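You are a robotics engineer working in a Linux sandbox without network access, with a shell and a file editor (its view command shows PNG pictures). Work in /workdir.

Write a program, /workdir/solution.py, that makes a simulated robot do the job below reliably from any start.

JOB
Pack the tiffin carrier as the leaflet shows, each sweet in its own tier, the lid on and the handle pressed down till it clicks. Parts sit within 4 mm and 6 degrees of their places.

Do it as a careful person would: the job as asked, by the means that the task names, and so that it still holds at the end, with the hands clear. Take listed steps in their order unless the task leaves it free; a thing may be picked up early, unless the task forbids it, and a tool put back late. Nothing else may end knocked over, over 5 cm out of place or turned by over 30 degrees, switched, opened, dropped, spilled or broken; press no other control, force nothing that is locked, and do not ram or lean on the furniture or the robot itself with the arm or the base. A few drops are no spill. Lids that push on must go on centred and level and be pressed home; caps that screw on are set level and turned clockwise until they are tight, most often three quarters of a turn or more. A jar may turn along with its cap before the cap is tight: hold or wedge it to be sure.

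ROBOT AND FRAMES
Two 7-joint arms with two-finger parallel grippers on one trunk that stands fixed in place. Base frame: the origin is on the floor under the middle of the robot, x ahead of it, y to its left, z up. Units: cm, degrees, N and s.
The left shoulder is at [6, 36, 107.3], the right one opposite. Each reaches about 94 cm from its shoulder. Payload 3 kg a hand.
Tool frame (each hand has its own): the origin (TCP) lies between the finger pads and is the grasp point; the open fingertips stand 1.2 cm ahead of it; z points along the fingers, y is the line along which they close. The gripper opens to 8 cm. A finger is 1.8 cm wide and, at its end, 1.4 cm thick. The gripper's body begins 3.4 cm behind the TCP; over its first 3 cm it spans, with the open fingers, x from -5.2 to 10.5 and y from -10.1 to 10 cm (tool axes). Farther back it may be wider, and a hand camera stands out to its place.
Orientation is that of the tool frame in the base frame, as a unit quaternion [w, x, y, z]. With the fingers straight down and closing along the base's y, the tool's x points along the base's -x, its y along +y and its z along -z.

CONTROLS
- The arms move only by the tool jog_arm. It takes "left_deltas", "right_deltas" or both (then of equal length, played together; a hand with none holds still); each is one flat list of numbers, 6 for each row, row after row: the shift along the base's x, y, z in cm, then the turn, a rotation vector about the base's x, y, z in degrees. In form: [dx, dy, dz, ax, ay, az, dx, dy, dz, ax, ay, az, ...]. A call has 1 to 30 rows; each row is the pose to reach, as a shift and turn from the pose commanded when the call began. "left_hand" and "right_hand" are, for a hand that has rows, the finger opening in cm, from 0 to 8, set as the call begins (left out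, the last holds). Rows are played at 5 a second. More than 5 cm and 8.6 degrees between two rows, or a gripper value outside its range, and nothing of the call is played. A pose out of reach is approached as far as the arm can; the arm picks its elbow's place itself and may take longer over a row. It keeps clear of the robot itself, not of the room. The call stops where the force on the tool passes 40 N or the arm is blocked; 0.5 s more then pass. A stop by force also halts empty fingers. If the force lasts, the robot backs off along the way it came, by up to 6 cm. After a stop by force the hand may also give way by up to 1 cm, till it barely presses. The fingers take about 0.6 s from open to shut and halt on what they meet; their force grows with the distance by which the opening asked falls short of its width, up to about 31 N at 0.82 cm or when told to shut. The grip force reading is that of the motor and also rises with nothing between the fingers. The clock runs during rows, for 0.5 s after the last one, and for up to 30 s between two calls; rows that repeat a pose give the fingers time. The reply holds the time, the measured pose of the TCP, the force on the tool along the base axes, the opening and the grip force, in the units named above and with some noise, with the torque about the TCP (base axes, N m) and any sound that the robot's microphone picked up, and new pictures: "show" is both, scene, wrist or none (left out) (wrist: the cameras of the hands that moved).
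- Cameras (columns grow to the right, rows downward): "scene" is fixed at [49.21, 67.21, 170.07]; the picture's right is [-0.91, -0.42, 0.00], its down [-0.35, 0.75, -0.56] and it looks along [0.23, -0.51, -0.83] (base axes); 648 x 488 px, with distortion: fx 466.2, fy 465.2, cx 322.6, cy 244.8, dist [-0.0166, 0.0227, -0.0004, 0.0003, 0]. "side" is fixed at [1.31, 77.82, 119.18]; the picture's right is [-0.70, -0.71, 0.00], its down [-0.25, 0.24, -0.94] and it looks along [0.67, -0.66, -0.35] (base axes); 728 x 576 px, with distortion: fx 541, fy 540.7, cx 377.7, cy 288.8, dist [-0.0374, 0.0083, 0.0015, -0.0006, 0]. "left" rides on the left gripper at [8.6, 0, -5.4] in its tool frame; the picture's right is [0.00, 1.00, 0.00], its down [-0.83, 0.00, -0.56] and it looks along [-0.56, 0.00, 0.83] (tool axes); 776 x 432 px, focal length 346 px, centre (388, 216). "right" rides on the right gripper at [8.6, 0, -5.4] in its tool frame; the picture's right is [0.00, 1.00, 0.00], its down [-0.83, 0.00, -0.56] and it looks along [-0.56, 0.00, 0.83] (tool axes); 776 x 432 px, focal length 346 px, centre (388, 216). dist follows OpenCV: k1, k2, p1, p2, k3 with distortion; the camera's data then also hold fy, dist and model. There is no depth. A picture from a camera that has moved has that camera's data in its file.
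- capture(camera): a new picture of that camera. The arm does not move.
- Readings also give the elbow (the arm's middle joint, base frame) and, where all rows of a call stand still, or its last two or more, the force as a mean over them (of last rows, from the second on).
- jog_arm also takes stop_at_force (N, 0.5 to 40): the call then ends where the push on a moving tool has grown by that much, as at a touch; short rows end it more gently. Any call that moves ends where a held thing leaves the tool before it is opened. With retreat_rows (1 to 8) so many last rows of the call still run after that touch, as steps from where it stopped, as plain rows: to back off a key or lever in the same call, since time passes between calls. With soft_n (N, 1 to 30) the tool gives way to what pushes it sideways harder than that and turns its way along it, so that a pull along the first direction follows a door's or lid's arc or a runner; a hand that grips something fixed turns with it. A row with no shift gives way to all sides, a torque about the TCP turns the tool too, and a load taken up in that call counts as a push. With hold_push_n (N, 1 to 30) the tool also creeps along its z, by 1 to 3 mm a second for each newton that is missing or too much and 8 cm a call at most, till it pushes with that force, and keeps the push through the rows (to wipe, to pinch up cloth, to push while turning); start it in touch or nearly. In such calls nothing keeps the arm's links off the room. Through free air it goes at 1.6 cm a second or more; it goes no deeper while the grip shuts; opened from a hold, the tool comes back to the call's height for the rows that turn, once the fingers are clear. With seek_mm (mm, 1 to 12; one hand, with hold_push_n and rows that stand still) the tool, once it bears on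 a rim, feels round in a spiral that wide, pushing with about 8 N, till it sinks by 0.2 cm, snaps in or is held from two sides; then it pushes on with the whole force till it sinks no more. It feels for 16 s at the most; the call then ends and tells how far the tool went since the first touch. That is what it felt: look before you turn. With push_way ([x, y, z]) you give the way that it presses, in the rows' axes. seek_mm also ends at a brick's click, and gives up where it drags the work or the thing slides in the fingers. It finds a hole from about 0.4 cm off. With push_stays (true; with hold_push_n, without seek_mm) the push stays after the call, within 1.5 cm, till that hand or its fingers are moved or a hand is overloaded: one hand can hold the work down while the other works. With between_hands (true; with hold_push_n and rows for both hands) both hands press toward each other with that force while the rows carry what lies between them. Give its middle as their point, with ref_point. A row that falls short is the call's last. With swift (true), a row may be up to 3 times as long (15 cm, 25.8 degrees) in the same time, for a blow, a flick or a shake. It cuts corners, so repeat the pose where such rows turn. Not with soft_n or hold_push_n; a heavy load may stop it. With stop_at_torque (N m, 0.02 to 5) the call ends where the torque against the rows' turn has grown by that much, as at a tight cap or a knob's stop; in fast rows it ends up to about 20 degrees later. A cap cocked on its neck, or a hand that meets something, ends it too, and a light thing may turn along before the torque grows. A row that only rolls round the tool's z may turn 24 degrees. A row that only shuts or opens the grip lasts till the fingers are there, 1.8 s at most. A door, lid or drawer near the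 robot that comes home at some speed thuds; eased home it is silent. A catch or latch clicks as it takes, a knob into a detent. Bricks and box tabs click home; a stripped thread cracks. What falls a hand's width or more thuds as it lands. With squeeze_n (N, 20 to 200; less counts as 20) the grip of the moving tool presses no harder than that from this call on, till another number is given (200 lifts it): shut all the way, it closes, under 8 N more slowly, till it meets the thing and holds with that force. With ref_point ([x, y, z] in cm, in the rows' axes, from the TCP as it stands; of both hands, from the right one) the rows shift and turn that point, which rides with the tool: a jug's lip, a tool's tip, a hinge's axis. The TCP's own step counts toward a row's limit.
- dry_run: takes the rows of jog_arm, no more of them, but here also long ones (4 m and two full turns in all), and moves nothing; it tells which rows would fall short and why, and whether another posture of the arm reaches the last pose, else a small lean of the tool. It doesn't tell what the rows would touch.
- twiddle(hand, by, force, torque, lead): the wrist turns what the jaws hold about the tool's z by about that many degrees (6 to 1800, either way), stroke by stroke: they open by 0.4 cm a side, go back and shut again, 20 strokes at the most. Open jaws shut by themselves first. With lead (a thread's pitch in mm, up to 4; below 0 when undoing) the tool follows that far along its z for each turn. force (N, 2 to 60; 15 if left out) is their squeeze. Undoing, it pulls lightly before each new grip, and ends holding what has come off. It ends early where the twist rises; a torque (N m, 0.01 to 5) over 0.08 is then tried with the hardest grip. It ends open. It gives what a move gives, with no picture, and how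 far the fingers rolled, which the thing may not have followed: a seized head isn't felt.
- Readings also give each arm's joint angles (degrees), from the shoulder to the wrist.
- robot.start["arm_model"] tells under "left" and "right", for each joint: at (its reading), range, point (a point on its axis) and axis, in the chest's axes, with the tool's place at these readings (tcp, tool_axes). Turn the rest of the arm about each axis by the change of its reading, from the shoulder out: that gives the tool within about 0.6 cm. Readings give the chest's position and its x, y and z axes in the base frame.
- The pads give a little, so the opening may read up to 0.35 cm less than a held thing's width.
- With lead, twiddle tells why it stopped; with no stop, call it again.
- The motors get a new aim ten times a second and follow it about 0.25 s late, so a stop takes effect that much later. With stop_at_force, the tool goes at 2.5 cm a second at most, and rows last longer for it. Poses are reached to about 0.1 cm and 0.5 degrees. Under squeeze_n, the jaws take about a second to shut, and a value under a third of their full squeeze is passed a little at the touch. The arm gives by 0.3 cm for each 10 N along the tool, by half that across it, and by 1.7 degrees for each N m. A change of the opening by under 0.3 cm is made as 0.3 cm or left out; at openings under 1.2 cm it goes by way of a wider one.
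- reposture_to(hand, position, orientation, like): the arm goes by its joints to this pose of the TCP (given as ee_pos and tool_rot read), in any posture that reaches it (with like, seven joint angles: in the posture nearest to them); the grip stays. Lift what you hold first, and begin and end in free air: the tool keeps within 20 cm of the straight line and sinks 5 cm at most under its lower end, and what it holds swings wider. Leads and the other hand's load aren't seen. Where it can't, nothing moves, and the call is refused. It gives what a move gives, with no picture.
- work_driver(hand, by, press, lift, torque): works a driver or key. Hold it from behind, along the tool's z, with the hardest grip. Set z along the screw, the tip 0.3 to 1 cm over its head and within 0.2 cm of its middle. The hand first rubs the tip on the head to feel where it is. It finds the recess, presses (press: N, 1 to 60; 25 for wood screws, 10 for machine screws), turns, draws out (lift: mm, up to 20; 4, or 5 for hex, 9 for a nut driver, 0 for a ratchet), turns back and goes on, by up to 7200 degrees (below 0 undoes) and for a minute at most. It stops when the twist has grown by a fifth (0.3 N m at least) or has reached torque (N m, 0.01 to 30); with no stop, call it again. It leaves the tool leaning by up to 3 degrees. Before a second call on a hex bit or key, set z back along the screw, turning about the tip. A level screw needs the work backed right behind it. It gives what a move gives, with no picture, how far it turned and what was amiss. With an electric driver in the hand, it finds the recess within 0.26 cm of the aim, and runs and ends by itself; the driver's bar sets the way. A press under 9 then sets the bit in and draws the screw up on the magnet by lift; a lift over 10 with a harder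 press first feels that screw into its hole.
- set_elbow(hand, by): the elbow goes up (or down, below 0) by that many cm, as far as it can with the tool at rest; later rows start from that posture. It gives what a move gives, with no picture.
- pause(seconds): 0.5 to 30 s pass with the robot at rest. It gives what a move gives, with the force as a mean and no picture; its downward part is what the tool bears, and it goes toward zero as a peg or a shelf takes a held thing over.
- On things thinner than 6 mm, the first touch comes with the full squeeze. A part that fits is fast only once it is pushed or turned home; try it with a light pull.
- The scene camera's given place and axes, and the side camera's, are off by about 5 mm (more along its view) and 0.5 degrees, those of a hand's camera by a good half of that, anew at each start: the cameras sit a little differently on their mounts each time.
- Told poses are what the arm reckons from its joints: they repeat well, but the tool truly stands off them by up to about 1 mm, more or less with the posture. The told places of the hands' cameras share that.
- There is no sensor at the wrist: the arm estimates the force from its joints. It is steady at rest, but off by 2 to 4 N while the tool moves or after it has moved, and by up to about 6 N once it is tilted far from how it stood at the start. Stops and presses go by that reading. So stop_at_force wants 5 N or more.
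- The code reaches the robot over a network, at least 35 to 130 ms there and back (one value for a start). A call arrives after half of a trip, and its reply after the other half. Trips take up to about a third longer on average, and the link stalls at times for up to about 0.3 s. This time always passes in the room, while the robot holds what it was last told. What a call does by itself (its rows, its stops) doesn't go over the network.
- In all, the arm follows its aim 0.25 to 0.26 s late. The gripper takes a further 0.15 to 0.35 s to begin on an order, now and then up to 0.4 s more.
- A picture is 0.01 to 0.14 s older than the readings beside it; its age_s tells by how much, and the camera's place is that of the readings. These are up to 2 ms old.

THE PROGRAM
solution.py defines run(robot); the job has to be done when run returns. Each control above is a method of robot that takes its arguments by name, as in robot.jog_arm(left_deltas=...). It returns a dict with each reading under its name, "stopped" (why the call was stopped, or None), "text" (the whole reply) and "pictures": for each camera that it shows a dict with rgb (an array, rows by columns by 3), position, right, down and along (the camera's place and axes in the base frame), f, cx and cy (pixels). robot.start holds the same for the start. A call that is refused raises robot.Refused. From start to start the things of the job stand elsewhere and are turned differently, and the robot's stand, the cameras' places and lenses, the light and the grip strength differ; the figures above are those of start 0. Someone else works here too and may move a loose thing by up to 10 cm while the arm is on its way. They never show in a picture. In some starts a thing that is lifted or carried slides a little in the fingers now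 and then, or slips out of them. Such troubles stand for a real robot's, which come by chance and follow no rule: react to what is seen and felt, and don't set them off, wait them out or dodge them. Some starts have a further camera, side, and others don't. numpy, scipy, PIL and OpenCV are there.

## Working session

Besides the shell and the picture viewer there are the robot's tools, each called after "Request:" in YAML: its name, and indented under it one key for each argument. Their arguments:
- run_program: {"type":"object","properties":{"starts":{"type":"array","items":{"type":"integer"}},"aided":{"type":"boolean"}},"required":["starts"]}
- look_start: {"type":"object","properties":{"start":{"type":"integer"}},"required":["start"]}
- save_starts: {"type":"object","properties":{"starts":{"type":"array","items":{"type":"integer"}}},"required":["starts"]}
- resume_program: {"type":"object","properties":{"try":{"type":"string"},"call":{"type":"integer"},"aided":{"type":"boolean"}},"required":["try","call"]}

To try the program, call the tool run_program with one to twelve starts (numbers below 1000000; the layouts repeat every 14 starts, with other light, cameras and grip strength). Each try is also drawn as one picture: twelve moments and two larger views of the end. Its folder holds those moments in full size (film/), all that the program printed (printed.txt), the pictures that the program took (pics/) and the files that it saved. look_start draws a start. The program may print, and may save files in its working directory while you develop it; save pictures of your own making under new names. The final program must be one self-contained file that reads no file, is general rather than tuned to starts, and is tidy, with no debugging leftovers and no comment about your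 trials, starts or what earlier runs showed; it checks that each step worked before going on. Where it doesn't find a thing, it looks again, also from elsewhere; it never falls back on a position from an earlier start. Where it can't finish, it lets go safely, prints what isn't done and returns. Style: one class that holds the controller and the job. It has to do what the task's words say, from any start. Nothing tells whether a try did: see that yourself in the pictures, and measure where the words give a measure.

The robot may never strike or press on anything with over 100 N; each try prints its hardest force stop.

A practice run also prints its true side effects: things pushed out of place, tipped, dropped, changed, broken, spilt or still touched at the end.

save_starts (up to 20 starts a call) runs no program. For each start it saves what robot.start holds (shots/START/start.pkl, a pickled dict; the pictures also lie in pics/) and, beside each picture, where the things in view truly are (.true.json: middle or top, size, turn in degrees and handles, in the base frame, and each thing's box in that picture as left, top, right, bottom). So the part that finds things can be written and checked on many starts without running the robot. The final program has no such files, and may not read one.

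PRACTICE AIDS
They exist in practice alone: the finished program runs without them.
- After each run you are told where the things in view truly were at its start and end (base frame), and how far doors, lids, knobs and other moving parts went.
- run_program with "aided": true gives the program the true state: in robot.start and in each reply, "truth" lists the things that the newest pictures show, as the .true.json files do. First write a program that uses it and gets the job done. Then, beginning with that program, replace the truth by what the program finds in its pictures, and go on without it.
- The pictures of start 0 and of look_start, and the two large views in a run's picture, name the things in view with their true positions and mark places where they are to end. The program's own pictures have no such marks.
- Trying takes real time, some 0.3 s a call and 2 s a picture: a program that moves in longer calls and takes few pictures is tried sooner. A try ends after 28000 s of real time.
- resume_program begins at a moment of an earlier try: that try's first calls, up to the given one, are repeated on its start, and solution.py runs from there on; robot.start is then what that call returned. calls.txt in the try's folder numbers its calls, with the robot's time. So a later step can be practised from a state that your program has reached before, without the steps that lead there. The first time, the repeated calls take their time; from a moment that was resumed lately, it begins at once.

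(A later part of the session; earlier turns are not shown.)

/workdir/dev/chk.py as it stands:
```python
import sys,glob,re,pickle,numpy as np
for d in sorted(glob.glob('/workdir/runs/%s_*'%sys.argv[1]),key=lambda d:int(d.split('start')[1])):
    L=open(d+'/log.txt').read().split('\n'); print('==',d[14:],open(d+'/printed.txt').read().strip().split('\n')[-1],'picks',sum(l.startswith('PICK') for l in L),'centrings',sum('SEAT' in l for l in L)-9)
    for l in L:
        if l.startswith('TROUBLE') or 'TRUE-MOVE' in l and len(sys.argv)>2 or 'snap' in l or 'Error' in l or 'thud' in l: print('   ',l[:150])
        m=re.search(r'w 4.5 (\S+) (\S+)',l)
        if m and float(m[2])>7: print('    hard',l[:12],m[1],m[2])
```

```bash
cd /workdir/runs && sed -n '/PICK c[0-9]* handle/,$p' 025_start54/log.txt | grep -v obs | cut -c1-160 | head -34; echo; sed -n '1,/PICK c[0-9]* palm/p' 025_start56/log.txt | grep -v obs | cut -c1-160 | head -30; grep "SEAT.*cotton" 025_start46/log.txt; cd ../dev; python3 chk.py 025 | grep -c hard
```

```text
PICK c346 handle right cost 0.4 lean 0 yaw 90 slant 0 from [ 85.42 -22.1   73.75] to [ 77.   -26.47  73.75]
   c354 t506 r [78.84, -20.74, 74.24] F [0.2, 1.5, 0.3] w None 4.0 0.0  
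   c355 t507 r [78.87, -20.76, 74.25] F [-0.7, 1.1, 0.1] w 0.0 1.3 29.9  
  load c357 handle sup 0.77/0.50 n81 d [-0.05 -0.06 -0.19] [-0.3  1.4 -0.2] err[-0.04 -0.15  0.08] yaw0.0 tilt96.1/98
   c358 t510 r [70.42, -27.53, 76.59] F [0.2, 1.8, -0.8] w None 0.0 23.7 stopped in row 6 (right hand): the held thing 
TROUBLE c358 the handle slipped out of the fingers
PICK c363 handle right cost 4.0 lean 10 yaw -90 slant 0 from [ 79.93 -24.12  73.57] to [ 73. -12.  80.]
   c371 t530 r [73.16, -24.78, 74.19] F [-0.3, 1.1, 0.5] w None 4.0 0.1  
   c372 t531 r [73.17, -24.78, 74.19] F [-0.4, 1.1, 0.3] w 0.0 1.3 29.8  
  load c374 handle sup 0.41/0.60 n110 d [0.52 0.11 1.83] [1.7 3.3 2.1] err[0.14 0.   0.31] yaw-2.1 tilt101.2/96
   c375 t533 r [73.18, -24.79, 77.29] F [0.7, 0.6, -0.6] w None 0.0 24.1 stopped in row 1 (right hand): the held thing 
TROUBLE c375 the handle slipped out of the fingers
PICK c380 handle right cost 4.1 lean 10 yaw -90 slant 0 from [ 79.6  -23.53  73.84] to [ 73. -12.  80.]
   c388 t553 r [73.04, -24.07, 74.22] F [-0.2, 1.5, 0.6] w None 4.0 0.0  
   c389 t554 r [73.04, -24.07, 74.22] F [-0.7, 1.6, 1.0] w 0.0 1.3 30.3  
  load c391 handle sup 0.87/0.76 n39 d [ 0.04  0.07 -0.14] [-0.1  0.6  0.2] err[ 0.02  0.07 -0.02] yaw0.2 tilt98.9/98
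  conveyed c391-393 8s
  load c394 handle sup 0.82/0.85 n40 d [-0.09 -0.1   0.09] [0.4 0.1 0.3] err[ 0.02 -0.08 -0.04] yaw-0.5 tilt41.4/40
  load c398 handle sup 0.88/0.88 n40 d [-0.   -0.03 -0.01] [-0.2  0.1 -0.2] err[ 0.05 -0.06 -0.04] yaw-0.3 tilt41.4/41
   c400 t575 l [73.17, -7.42, 84.87] F [2.7, 1.5, 0.4] w None 4.5 0.1  
   c401 t576 l [73.17, -7.43, 84.89] F [2.9, 1.3, 0.8] w 0.0 1.7 30.0  
   c402 t578 r [79.66, -11.56, 81.07] F [-0.2, 0.5, -1.5] w 4.0 4.0 0.1  
  REPOSTURE c406 right [-7.8, -28.9, -3.6, 146.1, -2.2, 62.5, -10.0] None
  conveyed c406-408 13s
  load c410 handle sup 0.75/0.58 n57 d [-0.05 -0.03 -0.04] [ 0.1 -0.2 -0.3] err[ 0.   -0.02  0.01] yaw0.6 tilt0.3/1
  load c416 handle sup 0.83/0.60 n60 d [-0.12 -0.   -0.06] [0.1 0.3 0. ] err[0.04 0.   0.06] yaw0.1 tilt0.6/1
   c421 t608 l [64.92, 27.92, 94.4] F [1.4, 0.9, 0.8] w None 1.7 29.9 stopped in row 6 (left hand): the force on th 
  lowered [ 0.05 -0.04  0.1 ]
   c422 t609 l [64.92, 27.92, 94.39] F [1.2, 0.9, 0.3] w 4.0 4.0 0.1  
   c424 t612 l [64.92, 27.92, 100.0] F [-0.4, 1.3, 2.2] w 8.0 8.0 0.0  
  SEAT c425 handle [ 0.02 -0.12  0.17] 1.8 err[ 0.05 -0.14  0.12] yaw0.1 tilt0.3/0 true [ 0.   0.1 15.9]
   c427 t616 l [65.09, 27.83, 96.56] F [-0.1, 1.5, 1.8] w None 0.0 18.4 stopped in row 10 (left hand): the force on t 
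   c428 t618 l [65.11, 27.8, 96.55] F [1.7, 1.2, 3.1] w None 0.0 18.2 stopped in row 5 (left hand): the force on th 
   c429 t620 l [65.07, 27.78, 96.45] F [2.0, 0.8, 1.8] w None 0.0 18.3 stopped in row 7 (left hand): the force on th snap

PICK c18 frame left cost 1.2 lean 0 yaw -90 slant 0 from [76.35  3.85 72.  ] to [71.  3. 72.]
   c25 t55 l [76.46, 10.58, 87.42] F [-1.0, -0.1, -0.2] w None 3.02 0.1  
   c26 t56 l [76.45, 10.58, 87.42] F [-1.0, -0.2, -0.1] w 0.0 0.3 44.4  
  load c28 frame sup 0.95/0.96 n169 d [-0.02  0.02  0.14] [ 0.1 -0.  -0.1] err[ 0.07  0.   -0.22] yaw0.3 tilt0.3/0
  conveyed c28-29 2s
   c30 t61 l [71.08, 9.6, 87.45] F [1.2, 0.6, 0.7] w None 0.3 44.3 stopped in row 6 (left hand): the force on th 
  lowered [ 0.1   0.02 -0.19]
   c31 t62 l [71.08, 9.6, 87.45] F [1.3, 0.5, 0.7] w 2.3 2.3 0.2  
PICK c37 green tier left cost 2.6 lean 10 yaw 180 slant 0 from [88.23 30.6  72.08] to [77.47  4.02 72.32]
   c46 t83 l [83.0, 31.03, 75.9] F [1.0, 0.0, 0.2] w None 3.04 0.1  
   c47 t84 l [83.02, 31.03, 75.95] F [0.3, 0.0, 1.1] w 0.0 0.4 44.3  
  load c49 green tier sup 0.34/0.69 n131 d [-0.69 -0.11  2.07] [ 1.9 -0.  -4.7] err[-0.16 -0.02  0.13] yaw4.8 tilt1.4/0
   c50 t86 l [82.99, 30.99, 78.99] F [0.4, 0.6, -0.5] w None 0.0 31.3 stopped in row 1 (left hand): the held thing  
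TROUBLE c50 the green tier slipped out of the fingers
PICK c55 green tier left cost 2.8 lean 10 yaw 180 slant 0 from [88.6  30.64 71.85] to [77.45  3.98 72.32]
   c63 t106 l [83.1, 31.06, 76.01] F [0.5, 0.8, 0.6] w None 3.0 0.1  
   c64 t107 l [83.1, 31.06, 76.04] F [-0.5, 1.0, 1.6] w 0.0 0.42 43.9  
  load c66 green tier sup 0.95/0.80 n85 d [-0.02  0.05  0.12] [ 0.6 -0.   0.7] err[ 0.07 -0.03 -0.14] yaw0.2 tilt1.3/1
   c67 t111 l [80.87, 17.42, 90.25] F [0.5, -1.2, -0.7] w None 0.0 32.5 stopped in row 11 (left hand): the held thing thud
TROUBLE c67 the green tier slipped out of the fingers
PICK c72 green tier left cost 3.6 lean 10 yaw 180 slant 0 from [87.41 17.28 71.9 ] to [77.39  4.   72.32]
   c81 t133 l [82.22, 18.35, 75.93] F [-0.3, 0.4, 0.7] w None 3.0 0.1  
   c82 t134 l [82.24, 18.35, 75.94] F [0.0, 0.5, 0.9] w 0.0 0.4 43.4  
  load c84 green tier sup 0.82/0.89 n85 d [0.03 0.08 0.04] [0.7 0.2 0.8] err[ 0.03 -0.01 -0.13] yaw-0.2 tilt1.1/1
  conveyed c84-85 4s
  load c87 green tier sup 0.88/0.84 n85 d [ 0.   -0.01  0.01] [ 0.3 -0.2  0.2] err[ 0.09 -0.09 -0.21] yaw0.1 tilt0.6/0
  load c91 green tier sup 0.88/0.86 n84 d [ 0.   -0.01  0.02] [-0.1  0.1  0. ] err[ 0.07 -0.05 -0.2 ] yaw0.5 tilt0.2/1
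   c96 t150 l [71.87, 4.02, 80.82] F [-0.1, 0.7, -0.8] w None 0.4 43.8  
   c97 t153 l [72.02, 3.96, 76.2] F [1.3, 1.8, 3.4] w None 0.4 44.2  
  lowered [ 0.1  -0.05 -0.18]
  SEAT c172 cotton cake [-0.06  0.17  0.  ] 0.0 err[-0.03 -0.11  0.07] yaw0.0 tilt0.0/0 true [-0.1  0.3  5.7]
5
```

```bash
cd /workdir/dev; cat mk.sh; wc -l src/*; cat src/1_geometry.py src/2_parts.py
```

```text
#!/bin/bash
cd /workdir/dev; cat src/[1-5]*.py > /tmp/clean.py
if [ "$1" = final ]; then grep -v 'DEBUG' /tmp/clean.py > ../solution.py; else cat /tmp/clean.py src/9_debug.txt $1 > ../solution.py; fi
python3 -c "import ast;ast.parse(open('/workdir/solution.py').read())"; wc -l ../solution.py
  105 src/1_geometry.py
  100 src/2_parts.py
  314 src/3_vision.py
  364 src/4_plan.py
  475 src/5_job.py
   72 src/9_debug.txt
 1430 total
"""Packs the tiffin carrier: three tiers with a sweet in each, then the lid and the handle.

Lengths are in cm and angles in degrees. A pose is a 4x4 matrix. A part's own frame has its
origin under its middle, z up and x along its lugs or its grip.
"""
from collections import Counter
from contextlib import suppress
from functools import partial
from itertools import product
from types import SimpleNamespace as Record

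import cv2
import numpy as np
from numpy.linalg import inv, norm
from scipy.optimize import least_squares
from scipy.sparse import csr_matrix
from scipy.sparse.csgraph import dijkstra
from scipy.spatial import cKDTree
from scipy.spatial.transform import Rotation

# ------------------------------------------------------------------------------ geometry


def pose(shift=(0, 0, 0), turn=(0, 0, 0)):
    """The pose that turns by a rotation vector and then shifts."""
    matrix = np.eye(4)
    matrix[:3, :3] = Rotation.from_rotvec(np.array(turn, float), degrees=True).as_matrix()
    matrix[:3, 3] = shift
    return matrix


def raised(height):
    return pose((0, 0, height))


def turned(yaw):
    return pose(turn=(0, 0, yaw))


def turn_of(matrix):
    return Rotation.from_matrix(matrix[:3, :3]).as_rotvec(degrees=True)


def tilt_of(matrix):
    return np.degrees(np.arccos(np.clip(matrix[2, 2], -1, 1)))


def heading(vector):
    return np.degrees(np.arctan2(vector[1], vector[0]))


def apart(one, other):
    """The distance and the angle between two poses."""
    return norm(one[:3, 3] - other[:3, 3]), norm(turn_of(one @ inv(other)))


def unit(vectors):
    return vectors / np.maximum(norm(vectors, axis=-1, keepdims=True), 1e-9)


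def carry(matrix, points):
    return np.asarray(points, float) @ matrix[:3, :3].T + matrix[:3, 3]


def circle(radius, z, count):
    angles = np.arange(count) * 2 * np.pi / count
    return np.c_[radius * np.cos(angles), radius * np.sin(angles), np.full(count, z)]


def mirrored(rows):
    """The rows and their twins half a turn about z (columns: point, direction, radius)."""
    rows = np.array(rows, float)
    return np.r_[rows, rows * [-1, -1, 1, -1, -1, 1, 1][:rows.shape[1]]]


def twin_boxes(centre, half):
    return [(twin, np.array(half)) for twin in mirrored([centre])]


# ------------------------------------------------------------------------------ the parts
# An edge row is a point, a direction and a radius: 0 for a sharp edge, else one of the two
# outlines of a round bar.


def edges(corners, count, radius=0.0, closed=False):
    """Edge rows along a line of corners, count of them on each stretch."""
    corners = np.array(corners, float)
    ends = np.roll(corners, -1, 0) if closed else corners[1:]
    steps = (np.arange(count)[:, None] + 0.5) / count
    rows = np.vstack([np.c_[a + steps * (b - a), np.tile([*unit(b - a), radius], (count, 1))]
                      for a, b in zip(corners, ends)])
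    return np.r_[rows, rows * [1, 1, 1, -1, -1, -1, 1]] if radius else rows


def ring(radius, z, count, bar=0.0):
    return edges(circle(radius / np.cos(np.pi / count), z, count), 1, bar, closed=True)


def rectangle(x0, x1, y, z, count):
    return edges([(x0, -y, z), (x1, -y, z), (x1, y, z), (x0, y, z)], count, closed=True)


def post(x0, x1, y, z0, z1, count):
    return np.vstack([edges([(x, s * y, z0), (x, s * y, z1)], count)
                      for x in (x0, x1) for s in (1, -1)])


def shape(rows, solid, boxes=(), cans=(), probes=(), **more):
    """What a part looks like and how much room it takes.

    rows: its edges. solid: points on its surface. boxes (centre, half size) and cans (radius,
    bottom, top, height of the floor) hide what is behind them. probes: (colour, points, share
    of the points that show it). hub: its round edges, where the others depend on its turn.
    tint: the colour whose outline is sought, with slack for an uneven one. rest: how it is put
    on the table. lies: the poses in which it is sought there.
    """
    usual = dict(hub=None, tint=None, slack=0.0, rest=np.eye(4), lies=[np.eye(4)])
    return Record(edges=np.vstack(rows), solid=np.vstack(solid), boxes=list(boxes),
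                  cans=list(cans), probes=list(probes), **{**usual, **more})


def with_edges(part, rows):
    return Record(**{**vars(part), "edges": rows, "hub": None})


def frame_shape():
    disc = ring(5.2, 0.27, 80)
    tabs = [edges([(5.3, y, 0.27), (6.4, y, 0.27)], 4) for y in (0.72, -0.72)]
    uprights = mirrored(np.vstack([post(6.45, 6.75, 0.6, 0.6, 16.9, 14), *tabs]))
    tips = mirrored([(6.6, 0.55, 17.5), (6.6, -0.55, 17.5)])
    return shape([disc, uprights], [disc[::3, :3], uprights[:, :3], tips],
                 boxes=twin_boxes((6.6, 0, 8.6), (0.12, 0.57, 8.6)), hub=disc,
                 probes=[("steel", np.r_[circle(4.2, 0.3, 12), circle(2, 0.3, 6)], 1)])


def tier_shape(colour):
    body = np.vstack([ring(5.38, 4.99, 60, 0.17), ring(5.5, 0.55, 30),
                      edges([(0, 0, 1), (0, 0, 4.5)], 5, 5.5)])
    lug = edges([(5.7, -1.12, 4.67), (7.29, -1.12, 4.67), (7.29, 1.12, 4.67), (5.7, 1.12, 4.67)], 6)
    lugs = mirrored(np.r_[lug, rectangle(6.37, 6.83, 0.68, 4.67, 3)])
    return shape([body, lugs],
                 [circle(5.3, 5.2, 36), circle(5.4, 3, 24), circle(5, 0, 18), mirrored(lug)[::2, :3]],
                 boxes=twin_boxes((6.4, 0, 4.15), (0.8, 1.05, 0.45)), cans=[(5.35, 0.1, 5.05, 0.55)],
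                 probes=[("cream", circle(4, 5, 12), 0.8), (colour, circle(5.5, 2.8, 20), 0.3)], hub=body)


def sweet_shape(filling):
    solid = [circle(2.45, 2.6, 14), circle(2, 0, 10), circle(1, 3.3, 4)]
    top = (filling, circle(1.6, 2.7, 10), 0.9)
    if filling == "pink":
        return shape([ring(1.7, 2.35, 40, 0.65)[:40]], solid, probes=[top], tint="pink", slack=0.3)
    return shape([ring(2.26, 2.57, 48), ring(2.07, 0.05, 20)], solid,
                 cans=[(2.1, 1.2, 2.6, 2.6), (1.9, 0, 1.2, 0.1)],
                 probes=[top, ("leaf", np.r_[circle(2.4, 2.6, 12), circle(2.3, 1.5, 12)], 0.3)])


def lid_shape():
    knob = np.r_[ring(0.96, 3.56, 16), edges([(0, 0, 2), (0, 0, 3.3)], 4, 1.06)]
    return shape([ring(5.42, 0.85, 60), knob],
                 [circle(5.5, 0.8, 30), circle(5, 0, 12), circle(3, 1.5, 14), circle(1.05, 3.55, 8)],
                 cans=[(5.2, 0, 0.7, 0.7), (0.9, 1, 3.3, 3.3)],
                 probes=[("cream", circle(4.3, 1.1, 14), 0.9), ("navy", circle(0.5, 3, 4), 0.8)])


def handle_shape():
    grip = edges([(-3, 0, 6.6), (3, 0, 6.6)], 20, 0.83)
    bend = [(4.63 + 1.97 * np.cos(a), 0, 4.63 + 1.97 * np.sin(a)) for a in np.linspace(0, np.pi / 2, 7)]
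    leg = np.r_[edges([(6.6, 0, 2.5), bend[0]], 5, 0.28), edges([*bend, (3.8, 0, 6.6)], 1, 0.28)]
    socket = np.r_[rectangle(5.94, 7.26, 1.44, 2.3, 4), rectangle(5.94, 7.26, 1.44, 0, 4),
                   post(5.94, 7.26, 1.44, 0, 2.3, 4)]
    bar = edges([(-3.6, 0, 6.6), (3.6, 0, 6.6)], 8)[:, :3]
    around = [bar + (0, y, z) for y, z in ((0.83, 0), (-0.83, 0), (0, 0.83), (0, -0.83))]
    lying = pose((0, 6.53, 1.75), (98, 0, 0))
    return shape([grip, mirrored(leg), mirrored(socket)],
                 [*around, mirrored(leg[:12])[:, :3], mirrored(socket[::2])[:, :3]],
                 boxes=[*twin_boxes((6.6, 0, 1.15), (0.6, 1.38, 1.1)),
                        (np.array([0, 0, 6.6]), np.array([3.5, 0.55, 0.55]))],
                 probes=[("black", np.r_[bar + (0, 0, 0.45), bar - (0, 0, 0.45)], 0.8)], rest=lying,
                 lies=[turned(yaw) @ lying for yaw in range(0, 360, 10)] + [turned(yaw) for yaw in range(0, 180, 10)])


SHAPES = {
    "frame": frame_shape(),
    "green tier": tier_shape("green"), "palm cake": sweet_shape("gold"),
    "yellow tier": tier_shape("yellow"), "cotton cake": sweet_shape("pink"),
    "blue tier": tier_shape("blue"), "coconut custard": sweet_shape("cream"),
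    "lid": lid_shape(), "handle": handle_shape(),
}
ORDER = list(SHAPES)  # as on the leaflet
TIERS, SWEETS = ORDER[1:7:2], ORDER[2:7:2]
SEATS = dict(zip(ORDER, [0, 0.32, 0.92, 5.12, 5.72, 9.92, 10.52, 14.55, 15.8]))  # heights in the carrier


def carrier_shape(count):
    """The frame with the first parts of the leaflet in their seats, count of them in all."""
    parts = [(SHAPES[name], np.array([0, 0, SEATS[name]])) for name in ORDER[:count] if name not in SWEETS]
    top, lift = parts[min(len(parts), 5) - 1]
    sweet = [SHAPES[name].solid + (0, 0, SEATS[name]) for name in ORDER[count - 1:count] if name in SWEETS]
    hub = top.edges if top.hub is None else top.hub
    return shape([part.edges + [*up, 0, 0, 0, 0] for part, up in parts],
                 [part.solid + up for part, up in parts] + sweet,
                 [(centre + up, half) for part, up in parts for centre, half in part.boxes],
                 [np.add(can, [0, up[2], up[2], up[2]]) for part, up in parts for can in part.cans],
                 [(colour, points + lift, share) for colour, points, share in top.probes],
                 hub=hub + [*lift, 0, 0, 0, 0])
```

```bash
cd /workdir/dev; cat src/3_vision.py
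```

```text
# ------------------------------------------------------------------------------ seeing

TABLE = 72.0
MOUNT = pose((8.6, 0, -5.4), (0, -34.2, 0)) @ turned(90)  # the camera in the tool frame
GRID = np.stack(np.meshgrid(np.arange(50, 104.0), np.arange(-65, 86.0), [TABLE], indexing="ij"), -1)[:, :, 0]
CORNERS = np.array([(x, y, z) for x in (-1, 1) for y in (-1, 1) for z in (-1, 1)])
SURE = 0.55
DEBUG = None
# Mean and spread of log brightness (against the table), log red/green and log green/blue.
COLOURS = {
    "wood": ((0.35, 0.39, 0.7), (0.4, 0.1, 0.4)), "board": ((0.96, 0.27, 0.56), (0.22, 0.07, 0.2)),
    "cream": ((1.0, 0.04, 0.14), (0.55, 0.1, 0.16)), "steel": ((0.45, 0.0, 0.11), (0.6, 0.1, 0.18)),
    "green": ((0.2, -0.24, 0.46), (0.8, 0.12, 0.18)), "yellow": ((0.6, 0.2, 1.45), (0.7, 0.1, 0.4)),
    "blue": ((0.1, -0.25, -0.1), (0.8, 0.1, 0.15)), "navy": ((0.0, -0.23, -0.48), (0.8, 0.18, 0.3)),
    "gold": ((1.15, 0.21, 1.35), (0.4, 0.12, 0.45)), "pink": ((1.0, 0.42, -0.07), (0.7, 0.14, 0.13)),
    "leaf": ((0.1, -0.2, 1.0), (0.8, 0.17, 0.5)), "black": ((-0.65, 0.09, 0.3), (0.35, 0.14, 0.3)),
}


def finger_shape(width):
    return Record(cans=[], boxes=twin_boxes((0, width / 2 + 0.65, 0.15), (1.0, 0.8, 1.15))
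                  + twin_boxes((0, width / 2 + 1.6, -2.4), (1.15, 1.15, 1.5)))


def make_view(picture, hand, width, correction):
    """A hand camera's picture, with the camera's corrected pose and the fingers that hide some of it."""
    told = np.eye(4)
    told[:3, :3] = Rotation.from_matrix(np.c_[picture["right"], picture["down"], picture["along"]]).as_matrix()
    told[:3, 3] = picture["position"]
    rgb = cv2.GaussianBlur(picture["rgb"].astype(np.float32), (0, 0), 0.7)
    logs = np.log(rgb + 12)
    red, blue = logs[..., 0] - logs[..., 1], logs[..., 1] - logs[..., 2]
    wood = (abs(red - 0.41) < 0.1) & (abs(blue - 0.7) < 0.45)
    level = np.median(logs[..., 1][wood] if wood.sum() > 3000 else logs[..., 1])
    view = Record(hand=hand, camera=told @ correction, fingers=(finger_shape(width), told @ inv(MOUNT)),
                  f=picture["f"], centre=np.array([picture["cx"], picture["cy"]]) - 0.5,
                  size=np.array(rgb.shape[1::-1]), edges=structure_tensor(rgb / (np.exp(level) + 20)),
                  tones=np.dstack([logs.max(2) - level, red, blue]), maps={})
    for centre, half in view.fingers[0].boxes:
        corners = project(view, carry(view.fingers[1], centre + half * CORNERS))
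        cv2.fillConvexPoly(view.tones, cv2.convexHull(np.int32(corners)), (9, 9, 9))
    return view


def remembered(make):
    """Has each view keep the last few maps that were made of it."""
    def recall(view, *key):
        view.maps[make, key] = found = view.maps.pop((make, key)) if (make, key) in view.maps else make(view, *key)
        if len(view.maps) > 6:
            del view.maps[next(iter(view.maps))]
        return found
    return recall


@remembered
def colour_map(view, colour):
    mean, spread = np.float32(COLOURS[colour])
    return np.exp(-(((view.tones - mean) / spread) ** 2).sum(2) ** 2 / 20)


def structure_tensor(image):
    dx, dy = (np.atleast_3d(cv2.Sobel(image, cv2.CV_32F, a, 1 - a, scale=1 / 8)) for a in (1, 0))
    return np.dstack([(dx * dx).sum(2), (dx * dy).sum(2), (dy * dy).sum(2)])


@remembered
def edge_map(view, tint, blur=None):
    """The structure tensor of the picture or of a tint; with a blur, one in which all clear edges count alike."""
    if blur is None:
        return view.edges if tint is None else structure_tensor(colour_map(view, tint))
    tensor = edge_map(view, tint)
    return cv2.GaussianBlur(tensor / (tensor[..., :1] + tensor[..., 2:] + 0.004), (0, 0), blur)


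def sample(image, pixels):
    return cv2.remap(image, pixels.astype(np.float32), None, cv2.INTER_LINEAR)


def project(view, points):
    local = (points - view.camera[:3, 3]) @ view.camera[:3, :3]
    return view.centre + view.f * local[..., :2] / np.maximum(local[..., 2:], 0.5)


def hidden(part, where, points, eye):
    """Which points the part hides from the eye."""
    start = carry(inv(where), points)
    ray = carry(inv(where), eye) - start + 1e-9
    out = np.zeros(len(start), bool)
    for centre, half in part.boxes:
        a, b = (centre - half - start) / ray, (centre + half - start) / ray
        enter, leave = np.minimum(a, b).max(1), np.maximum(a, b).min(1)
        out |= (enter < leave) & (leave > 0) & (enter < 1)
    for radius, bottom, top, floor in part.cans:
        a, b = (ray[:, :2] ** 2).sum(1), (start * ray)[:, :2].sum(1)
        square = b * b - a * ((start[:, :2] ** 2).sum(1) - radius ** 2)
        for t in (-b + np.sqrt(abs(square)) * [[1], [-1]]) / a:
            z = start[:, 2] + t * ray[:, 2]
            out |= (square > 0) & (t > 0) & (t < 1) & (z > bottom) & (z < top)
        t = (floor - start[:, 2]) / ray[:, 2]
        out |= (t > 0) & (t < 1) & (norm((start + t[:, None] * ray)[:, :2], axis=1) < radius)
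    return out


def in_sight(view, points, others=()):
    eye, pixels = view.camera[:3, 3], project(view, points)
    clear = ((pixels > 3) & (pixels < view.size - 4)).all(1) & ((points - eye) @ view.camera[:3, 2] > 2)
    for part, where in (view.fingers, *others):
        if clear.any():
            clear[clear] = ~hidden(part, where, points[clear], eye)
    return clear


def outline(view, part, where, others):
    """The part's visible edge points, with their pixels and the edges' normals in the picture."""
    eye = view.camera[:3, 3]
    axis, along, radius = carry(where, part.edges[:, :3]), part.edges[:, 3:6] @ where[:3, :3].T, part.edges[:, 6:]
    toward = eye - axis
    toward -= along * (toward * along).sum(1, keepdims=True)
    sine = np.minimum(radius / (norm(toward, axis=1, keepdims=True) + 1e-6), 1)
    points = axis + radius * (np.cross(along, unit(toward)) * np.sqrt(1 - sine ** 2) + unit(toward) * sine)
    rays = unit(eye - points)
    seen = in_sight(view, points + 0.08 * rays, [(part, where), *others]) & (abs((rays * along).sum(1)) < 0.97)
    points, along = points[seen], along[seen]
    pixels = project(view, points)
    return points, pixels, unit(project(view, points + 0.05 * along) - pixels)[:, ::-1] * [1, -1]


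def pixel_rates(view, points, axes):
    """How the points' pixels move with shifts along and turns about the given axes."""
    arms = points - axes[:3, 3]
    steps = [0.01 * axis for axis in axes[:3, :3].T] + [np.radians(0.01) * np.cross(axis, arms) for axis in axes[:3, :3].T]
    return np.stack([project(view, points + step) - project(view, points) for step in steps], -1) / 0.01


def edge_strength(tensor, pixels, normals):
    """The squared contrast across and along each edge, at a row of pixels for each."""
    t, a, b = sample(tensor, pixels), normals[:, :1], normals[:, 1:]
    across = t[..., 0] * a * a + 2 * t[..., 1] * a * b + t[..., 2] * b * b
    return across, t[..., 0] + t[..., 2] - across


def edge_scores(part, where, views, others, axes, changes):
    """How well the part's edges lie on those of the pictures after each small change of pose."""
    total, count = np.zeros(len(changes)), 0
    for view in views:
        points, pixels, normals = outline(view, part, where, others)
        if len(points) > 4:
            moves = (pixel_rates(view, points, axes) @ changes.T).transpose(0, 2, 1)
            spread = (moves * normals[:, None]).sum(2).std() + part.slack * 30
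            blur = min((0.6, 1.5, 3, 6), key=lambda b: abs(b - spread / 4))
            across, along = edge_strength(edge_map(view, part.tint, blur), pixels[:, None] + moves, normals)
            total += (across - 0.7 * along).sum(0) * max(1, blur / 1.5)
            count += len(points)
    return total / max(count, 1)


def match_edges(view, part, where, others, reach):
    """For each visible edge point the nearest edge in the picture: its offset and its weight."""
    points, pixels, normals = outline(view, part, where, others)
    if len(points) < 5:
        return None
    slack = part.slack * view.f / norm(points - view.camera[:3, 3], axis=1).mean()
    reach += slack
    steps = np.arange(-reach - 1, reach + 1.01, 0.5)
    across, along = edge_strength(edge_map(view, part.tint), pixels[:, None] + steps[:, None] * normals[:, None], normals)
    contrast = np.sqrt(np.maximum(across, 0))
    peak = (contrast >= np.roll(contrast, 1, 1)) & (contrast > np.roll(contrast, -1, 1))
    peak &= (across > 2.5 * along) & (contrast > 0.025) & (abs(steps) <= reach)
    best = (peak * np.sqrt(contrast) * np.exp(-0.85 * (steps / reach) ** 2)).argmax(1)
    near = np.clip(best[:, None] + np.arange(-2, 3), 0, len(steps) - 1)
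    profile = np.take_along_axis(contrast, near, 1)
    crest = np.maximum(profile - 0.6 * profile[:, 2:3], 1e-9)
    offsets = (crest * steps[near]).sum(1) / crest.sum(1)
    weights = peak.any(1) * 0.3 * profile[:, 2] / (profile[:, 2] + 0.05) / (1 + slack)
    weights /= 1 + (offsets / (0.35 * reach + slack)) ** 2
    return Record(offsets=offsets, weights=weights, hits=peak.any(1) & (abs(offsets) < 1.5 + slack),
                  rates=lambda axes: np.einsum("ni,nij->nj", normals, pixel_rates(view, points, axes)))


def fit(part, guess, views, spread, others=(), axes=None):
    """Fits the part's edges to the views, within about spread (3 shifts, 3 turns) of the guess.

    Gives the pose, how many edge points were in sight and the share of them that were met.
    """
    axes = pose(guess[:3, 3]) if axes is None else axes
    spread, change, random = np.array(spread, float), np.zeros(6), np.random.default_rng(0)

    def changed():
        moved = axes @ pose(change[:3], change[3:])
        return moved @ inv(axes) @ guess, pose(moved[:3, 3] - axes[:3, 3]) @ axes

    width = spread
    for _ in range(6):
        trials = np.r_[np.zeros((1, 6)), random.normal(size=(500, 6)) * width]
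        where, pivot = changed()
        scores = edge_scores(part, where, views, others, pivot, trials)
        best = trials[np.argsort(0.004 * (((change + trials) / spread) ** 2).sum(1) - scores)[:12]]
        change += best[0]
        width = np.clip(np.sqrt(((best - best[0]) ** 2).mean(0)), 0.35 * width, 0.8 * width)
    for reach in (4, 3, 2, 2):
        where, pivot = changed()
        matches = list(filter(None, (match_edges(view, part, where, others, reach) for view in views)))
        normal, pull = np.diag(spread ** -2), -change / spread ** 2
        for match in matches:
            rates = match.rates(pivot)
            normal += rates.T @ (rates * match.weights[:, None])
            pull += rates.T @ (match.weights * match.offsets)
        change += np.linalg.solve(normal, pull)
    seen = sum(len(match.hits) for match in matches)
    support = sum(match.hits.sum() for match in matches) / max(seen, 1)
    if part.hub is not None:  # the round edges fit at any turn, so lugs and uprights must be met too
        lugs = with_edges(part, part.edges[norm(part.edges[:, :2], axis=1) > 5.65])
        hits = [hit for match in (match_edges(view, lugs, where, others, 2) for view in views) if match for hit in match.hits]
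        support = min(support, 0.2 + (sum(hits) + 2) / (len(hits) + 2))
    return Record(pose=changed()[0], covariance=inv(normal), seen=seen, support=support)


def colour_score(view, part, where, shifts=np.zeros((1, 3))):
    """How well the part's colours show in the view, from 0 to 1, for each shift of its pose."""
    score = 1.0
    for colour, points, share in part.probes:
        pixels = project(view, carry(where, points) + shifts[:, None])
        score = score * np.clip(sample(colour_map(view, colour), pixels).mean(1) / share, 0.01, 1)
    return score ** 0.7


def colour_seeds(view, part, spots, others, count=3):
    """The likeliest of the spots for the part to stand on, judged by colour alone."""
    spots = spots[in_sight(view, spots + carry(part.rest, part.probes[0][1].mean(0)), others)]
    if not len(spots):
        return
    around = project(view, spots[:, None] + circle(norm(part.solid[:, :2], axis=1).max() + 1.5, 0, 16))
    wooden = sample(np.maximum(colour_map(view, "wood"), colour_map(view, "board")), around).mean(1)
    scores = np.max([colour_score(view, part, lie, spots) for lie in part.lies], 0)
    scores *= np.minimum(wooden / 0.35 + (spots[:, 2] > TABLE), 1)
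    for _ in range(count):
        best = scores.argmax()
        if scores[best] > 0.3:
            yield scores[best], pose(spots[best]), view
        scores *= norm(spots - spots[best], axis=1) > 5


def views_of(part, where, views, others, count=3):
    """The nearest views that show a fair share of the part."""
    enough = min(0.4 * len(part.solid), 90)
    showing = [view for view in views if in_sight(view, carry(where, part.solid), others).sum() > enough]
    return sorted(showing, key=lambda view: norm(view.camera[:3, 3] - where[:3, 3]))[:count]


def recognise(part, guess, views, spread, others, axes=None):
    """A fit of the part with a measure, from 0 to 1, of how sure it is that the part is there.

    The fewer of its edges are in sight, the more its colour has to show.
    """
    found = fit(part, guess, views, spread, others, axes)
    colour, points, share = part.probes[0]
    points, shows = carry(found.pose, points), min(found.seen / len(views) / 100, 1) ** 2
    for view in views:
        clear = in_sight(view, points, others)
        values = sample(colour_map(view, colour), project(view, points)[None])[0, clear]
        shows = max(shows, min((values.sum() + 1) / (clear.sum() + 1) / (0.75 * share), 1))
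    found.sure = found.support * shows * min(found.seen / 20, 1)
    return found


def search(part, spots, views, others, spread):
    """Seeks the part on the spots: by its colours, then by its edges."""
    seeds = [seed for view in views for seed in colour_seeds(view, part, spots, others)]
    best = Record(sure=0)
    for _, spot, view in sorted(seeds, key=lambda seed: -seed[0])[:10]:
        play, lies = np.array([0.5, 0.5, 0.01, 0.1, 0.1, 2]), part.lies
        if part.hub is not None:
            spot = fit(with_edges(part, part.hub), spot, [view], (1.5, 1.5, *spread[2:5], 0.1), others).pose
            play[:2], lies = 0.1, [turned(yaw) for yaw in range(0, 180, 4)]
        jitter = np.random.default_rng(0).normal(size=(150, 6)) * play
        guess = max((spot @ lie for lie in lies), key=lambda where: colour_score(view, part, where)[0]
                    * edge_scores(part, where, [view], others, spot, jitter).max())
        found = recognise(part, guess, [view], spread, others)
        found.sure = min(found.sure, found.support * colour_score(view, part, found.pose)[0])
        best = max(best, found, key=lambda candidate: candidate.sure)
    return best


def calibrate(views, standing):
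    """The corrections of the two cameras' mounts with which all views agree on the standing parts.

    standing: (part, pose) of parts that rest on the table top.
    """
    sightings = []
    for index, (part, where) in enumerate(standing):
        others = standing[:index] + standing[index + 1:]
        for view in views_of(part, where, views, others, len(views)):
            found = fit(part, where, [view], (0.8, 0.8, 0.5, 1, 1, 3), others)
            if found.support > 0.6:
                covariance = found.covariance + np.diag([0.05] * 3 + [0.1] * 3) ** 2
                sightings.append((index, view, found.pose, np.linalg.cholesky(inv(covariance)).T))

    def mounts(x):
        return {"left": pose(x[:3], x[3:6]), "right": pose(x[6:9], x[9:12])}

    def misfit(x):
        errors, corrections = [x[:12] / 0.3], mounts(x)
        for index, view, seen, weight in sightings:
            part, where = standing[index]
            dx, dy, yaw = x[12 + 3 * index:15 + 3 * index]
            placed = pose((where[0, 3] + dx, where[1, 3] + dy, TABLE + part.rest[2, 3]), (0, 0, heading(where[:, 0]) + yaw))
            placed[:3, :3] = placed[:3, :3] @ part.rest[:3, :3]
            placed = view.camera @ inv(corrections[view.hand]) @ inv(view.camera) @ placed
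            errors.append(weight @ np.r_[placed[:3, 3] - seen[:3, 3], turn_of(placed @ inv(seen))])
        return np.concatenate(errors)

    return mounts(least_squares(misfit, np.zeros(12 + 3 * len(standing)), loss="soft_l1", f_scale=1.5, max_nfev=25).x)
```

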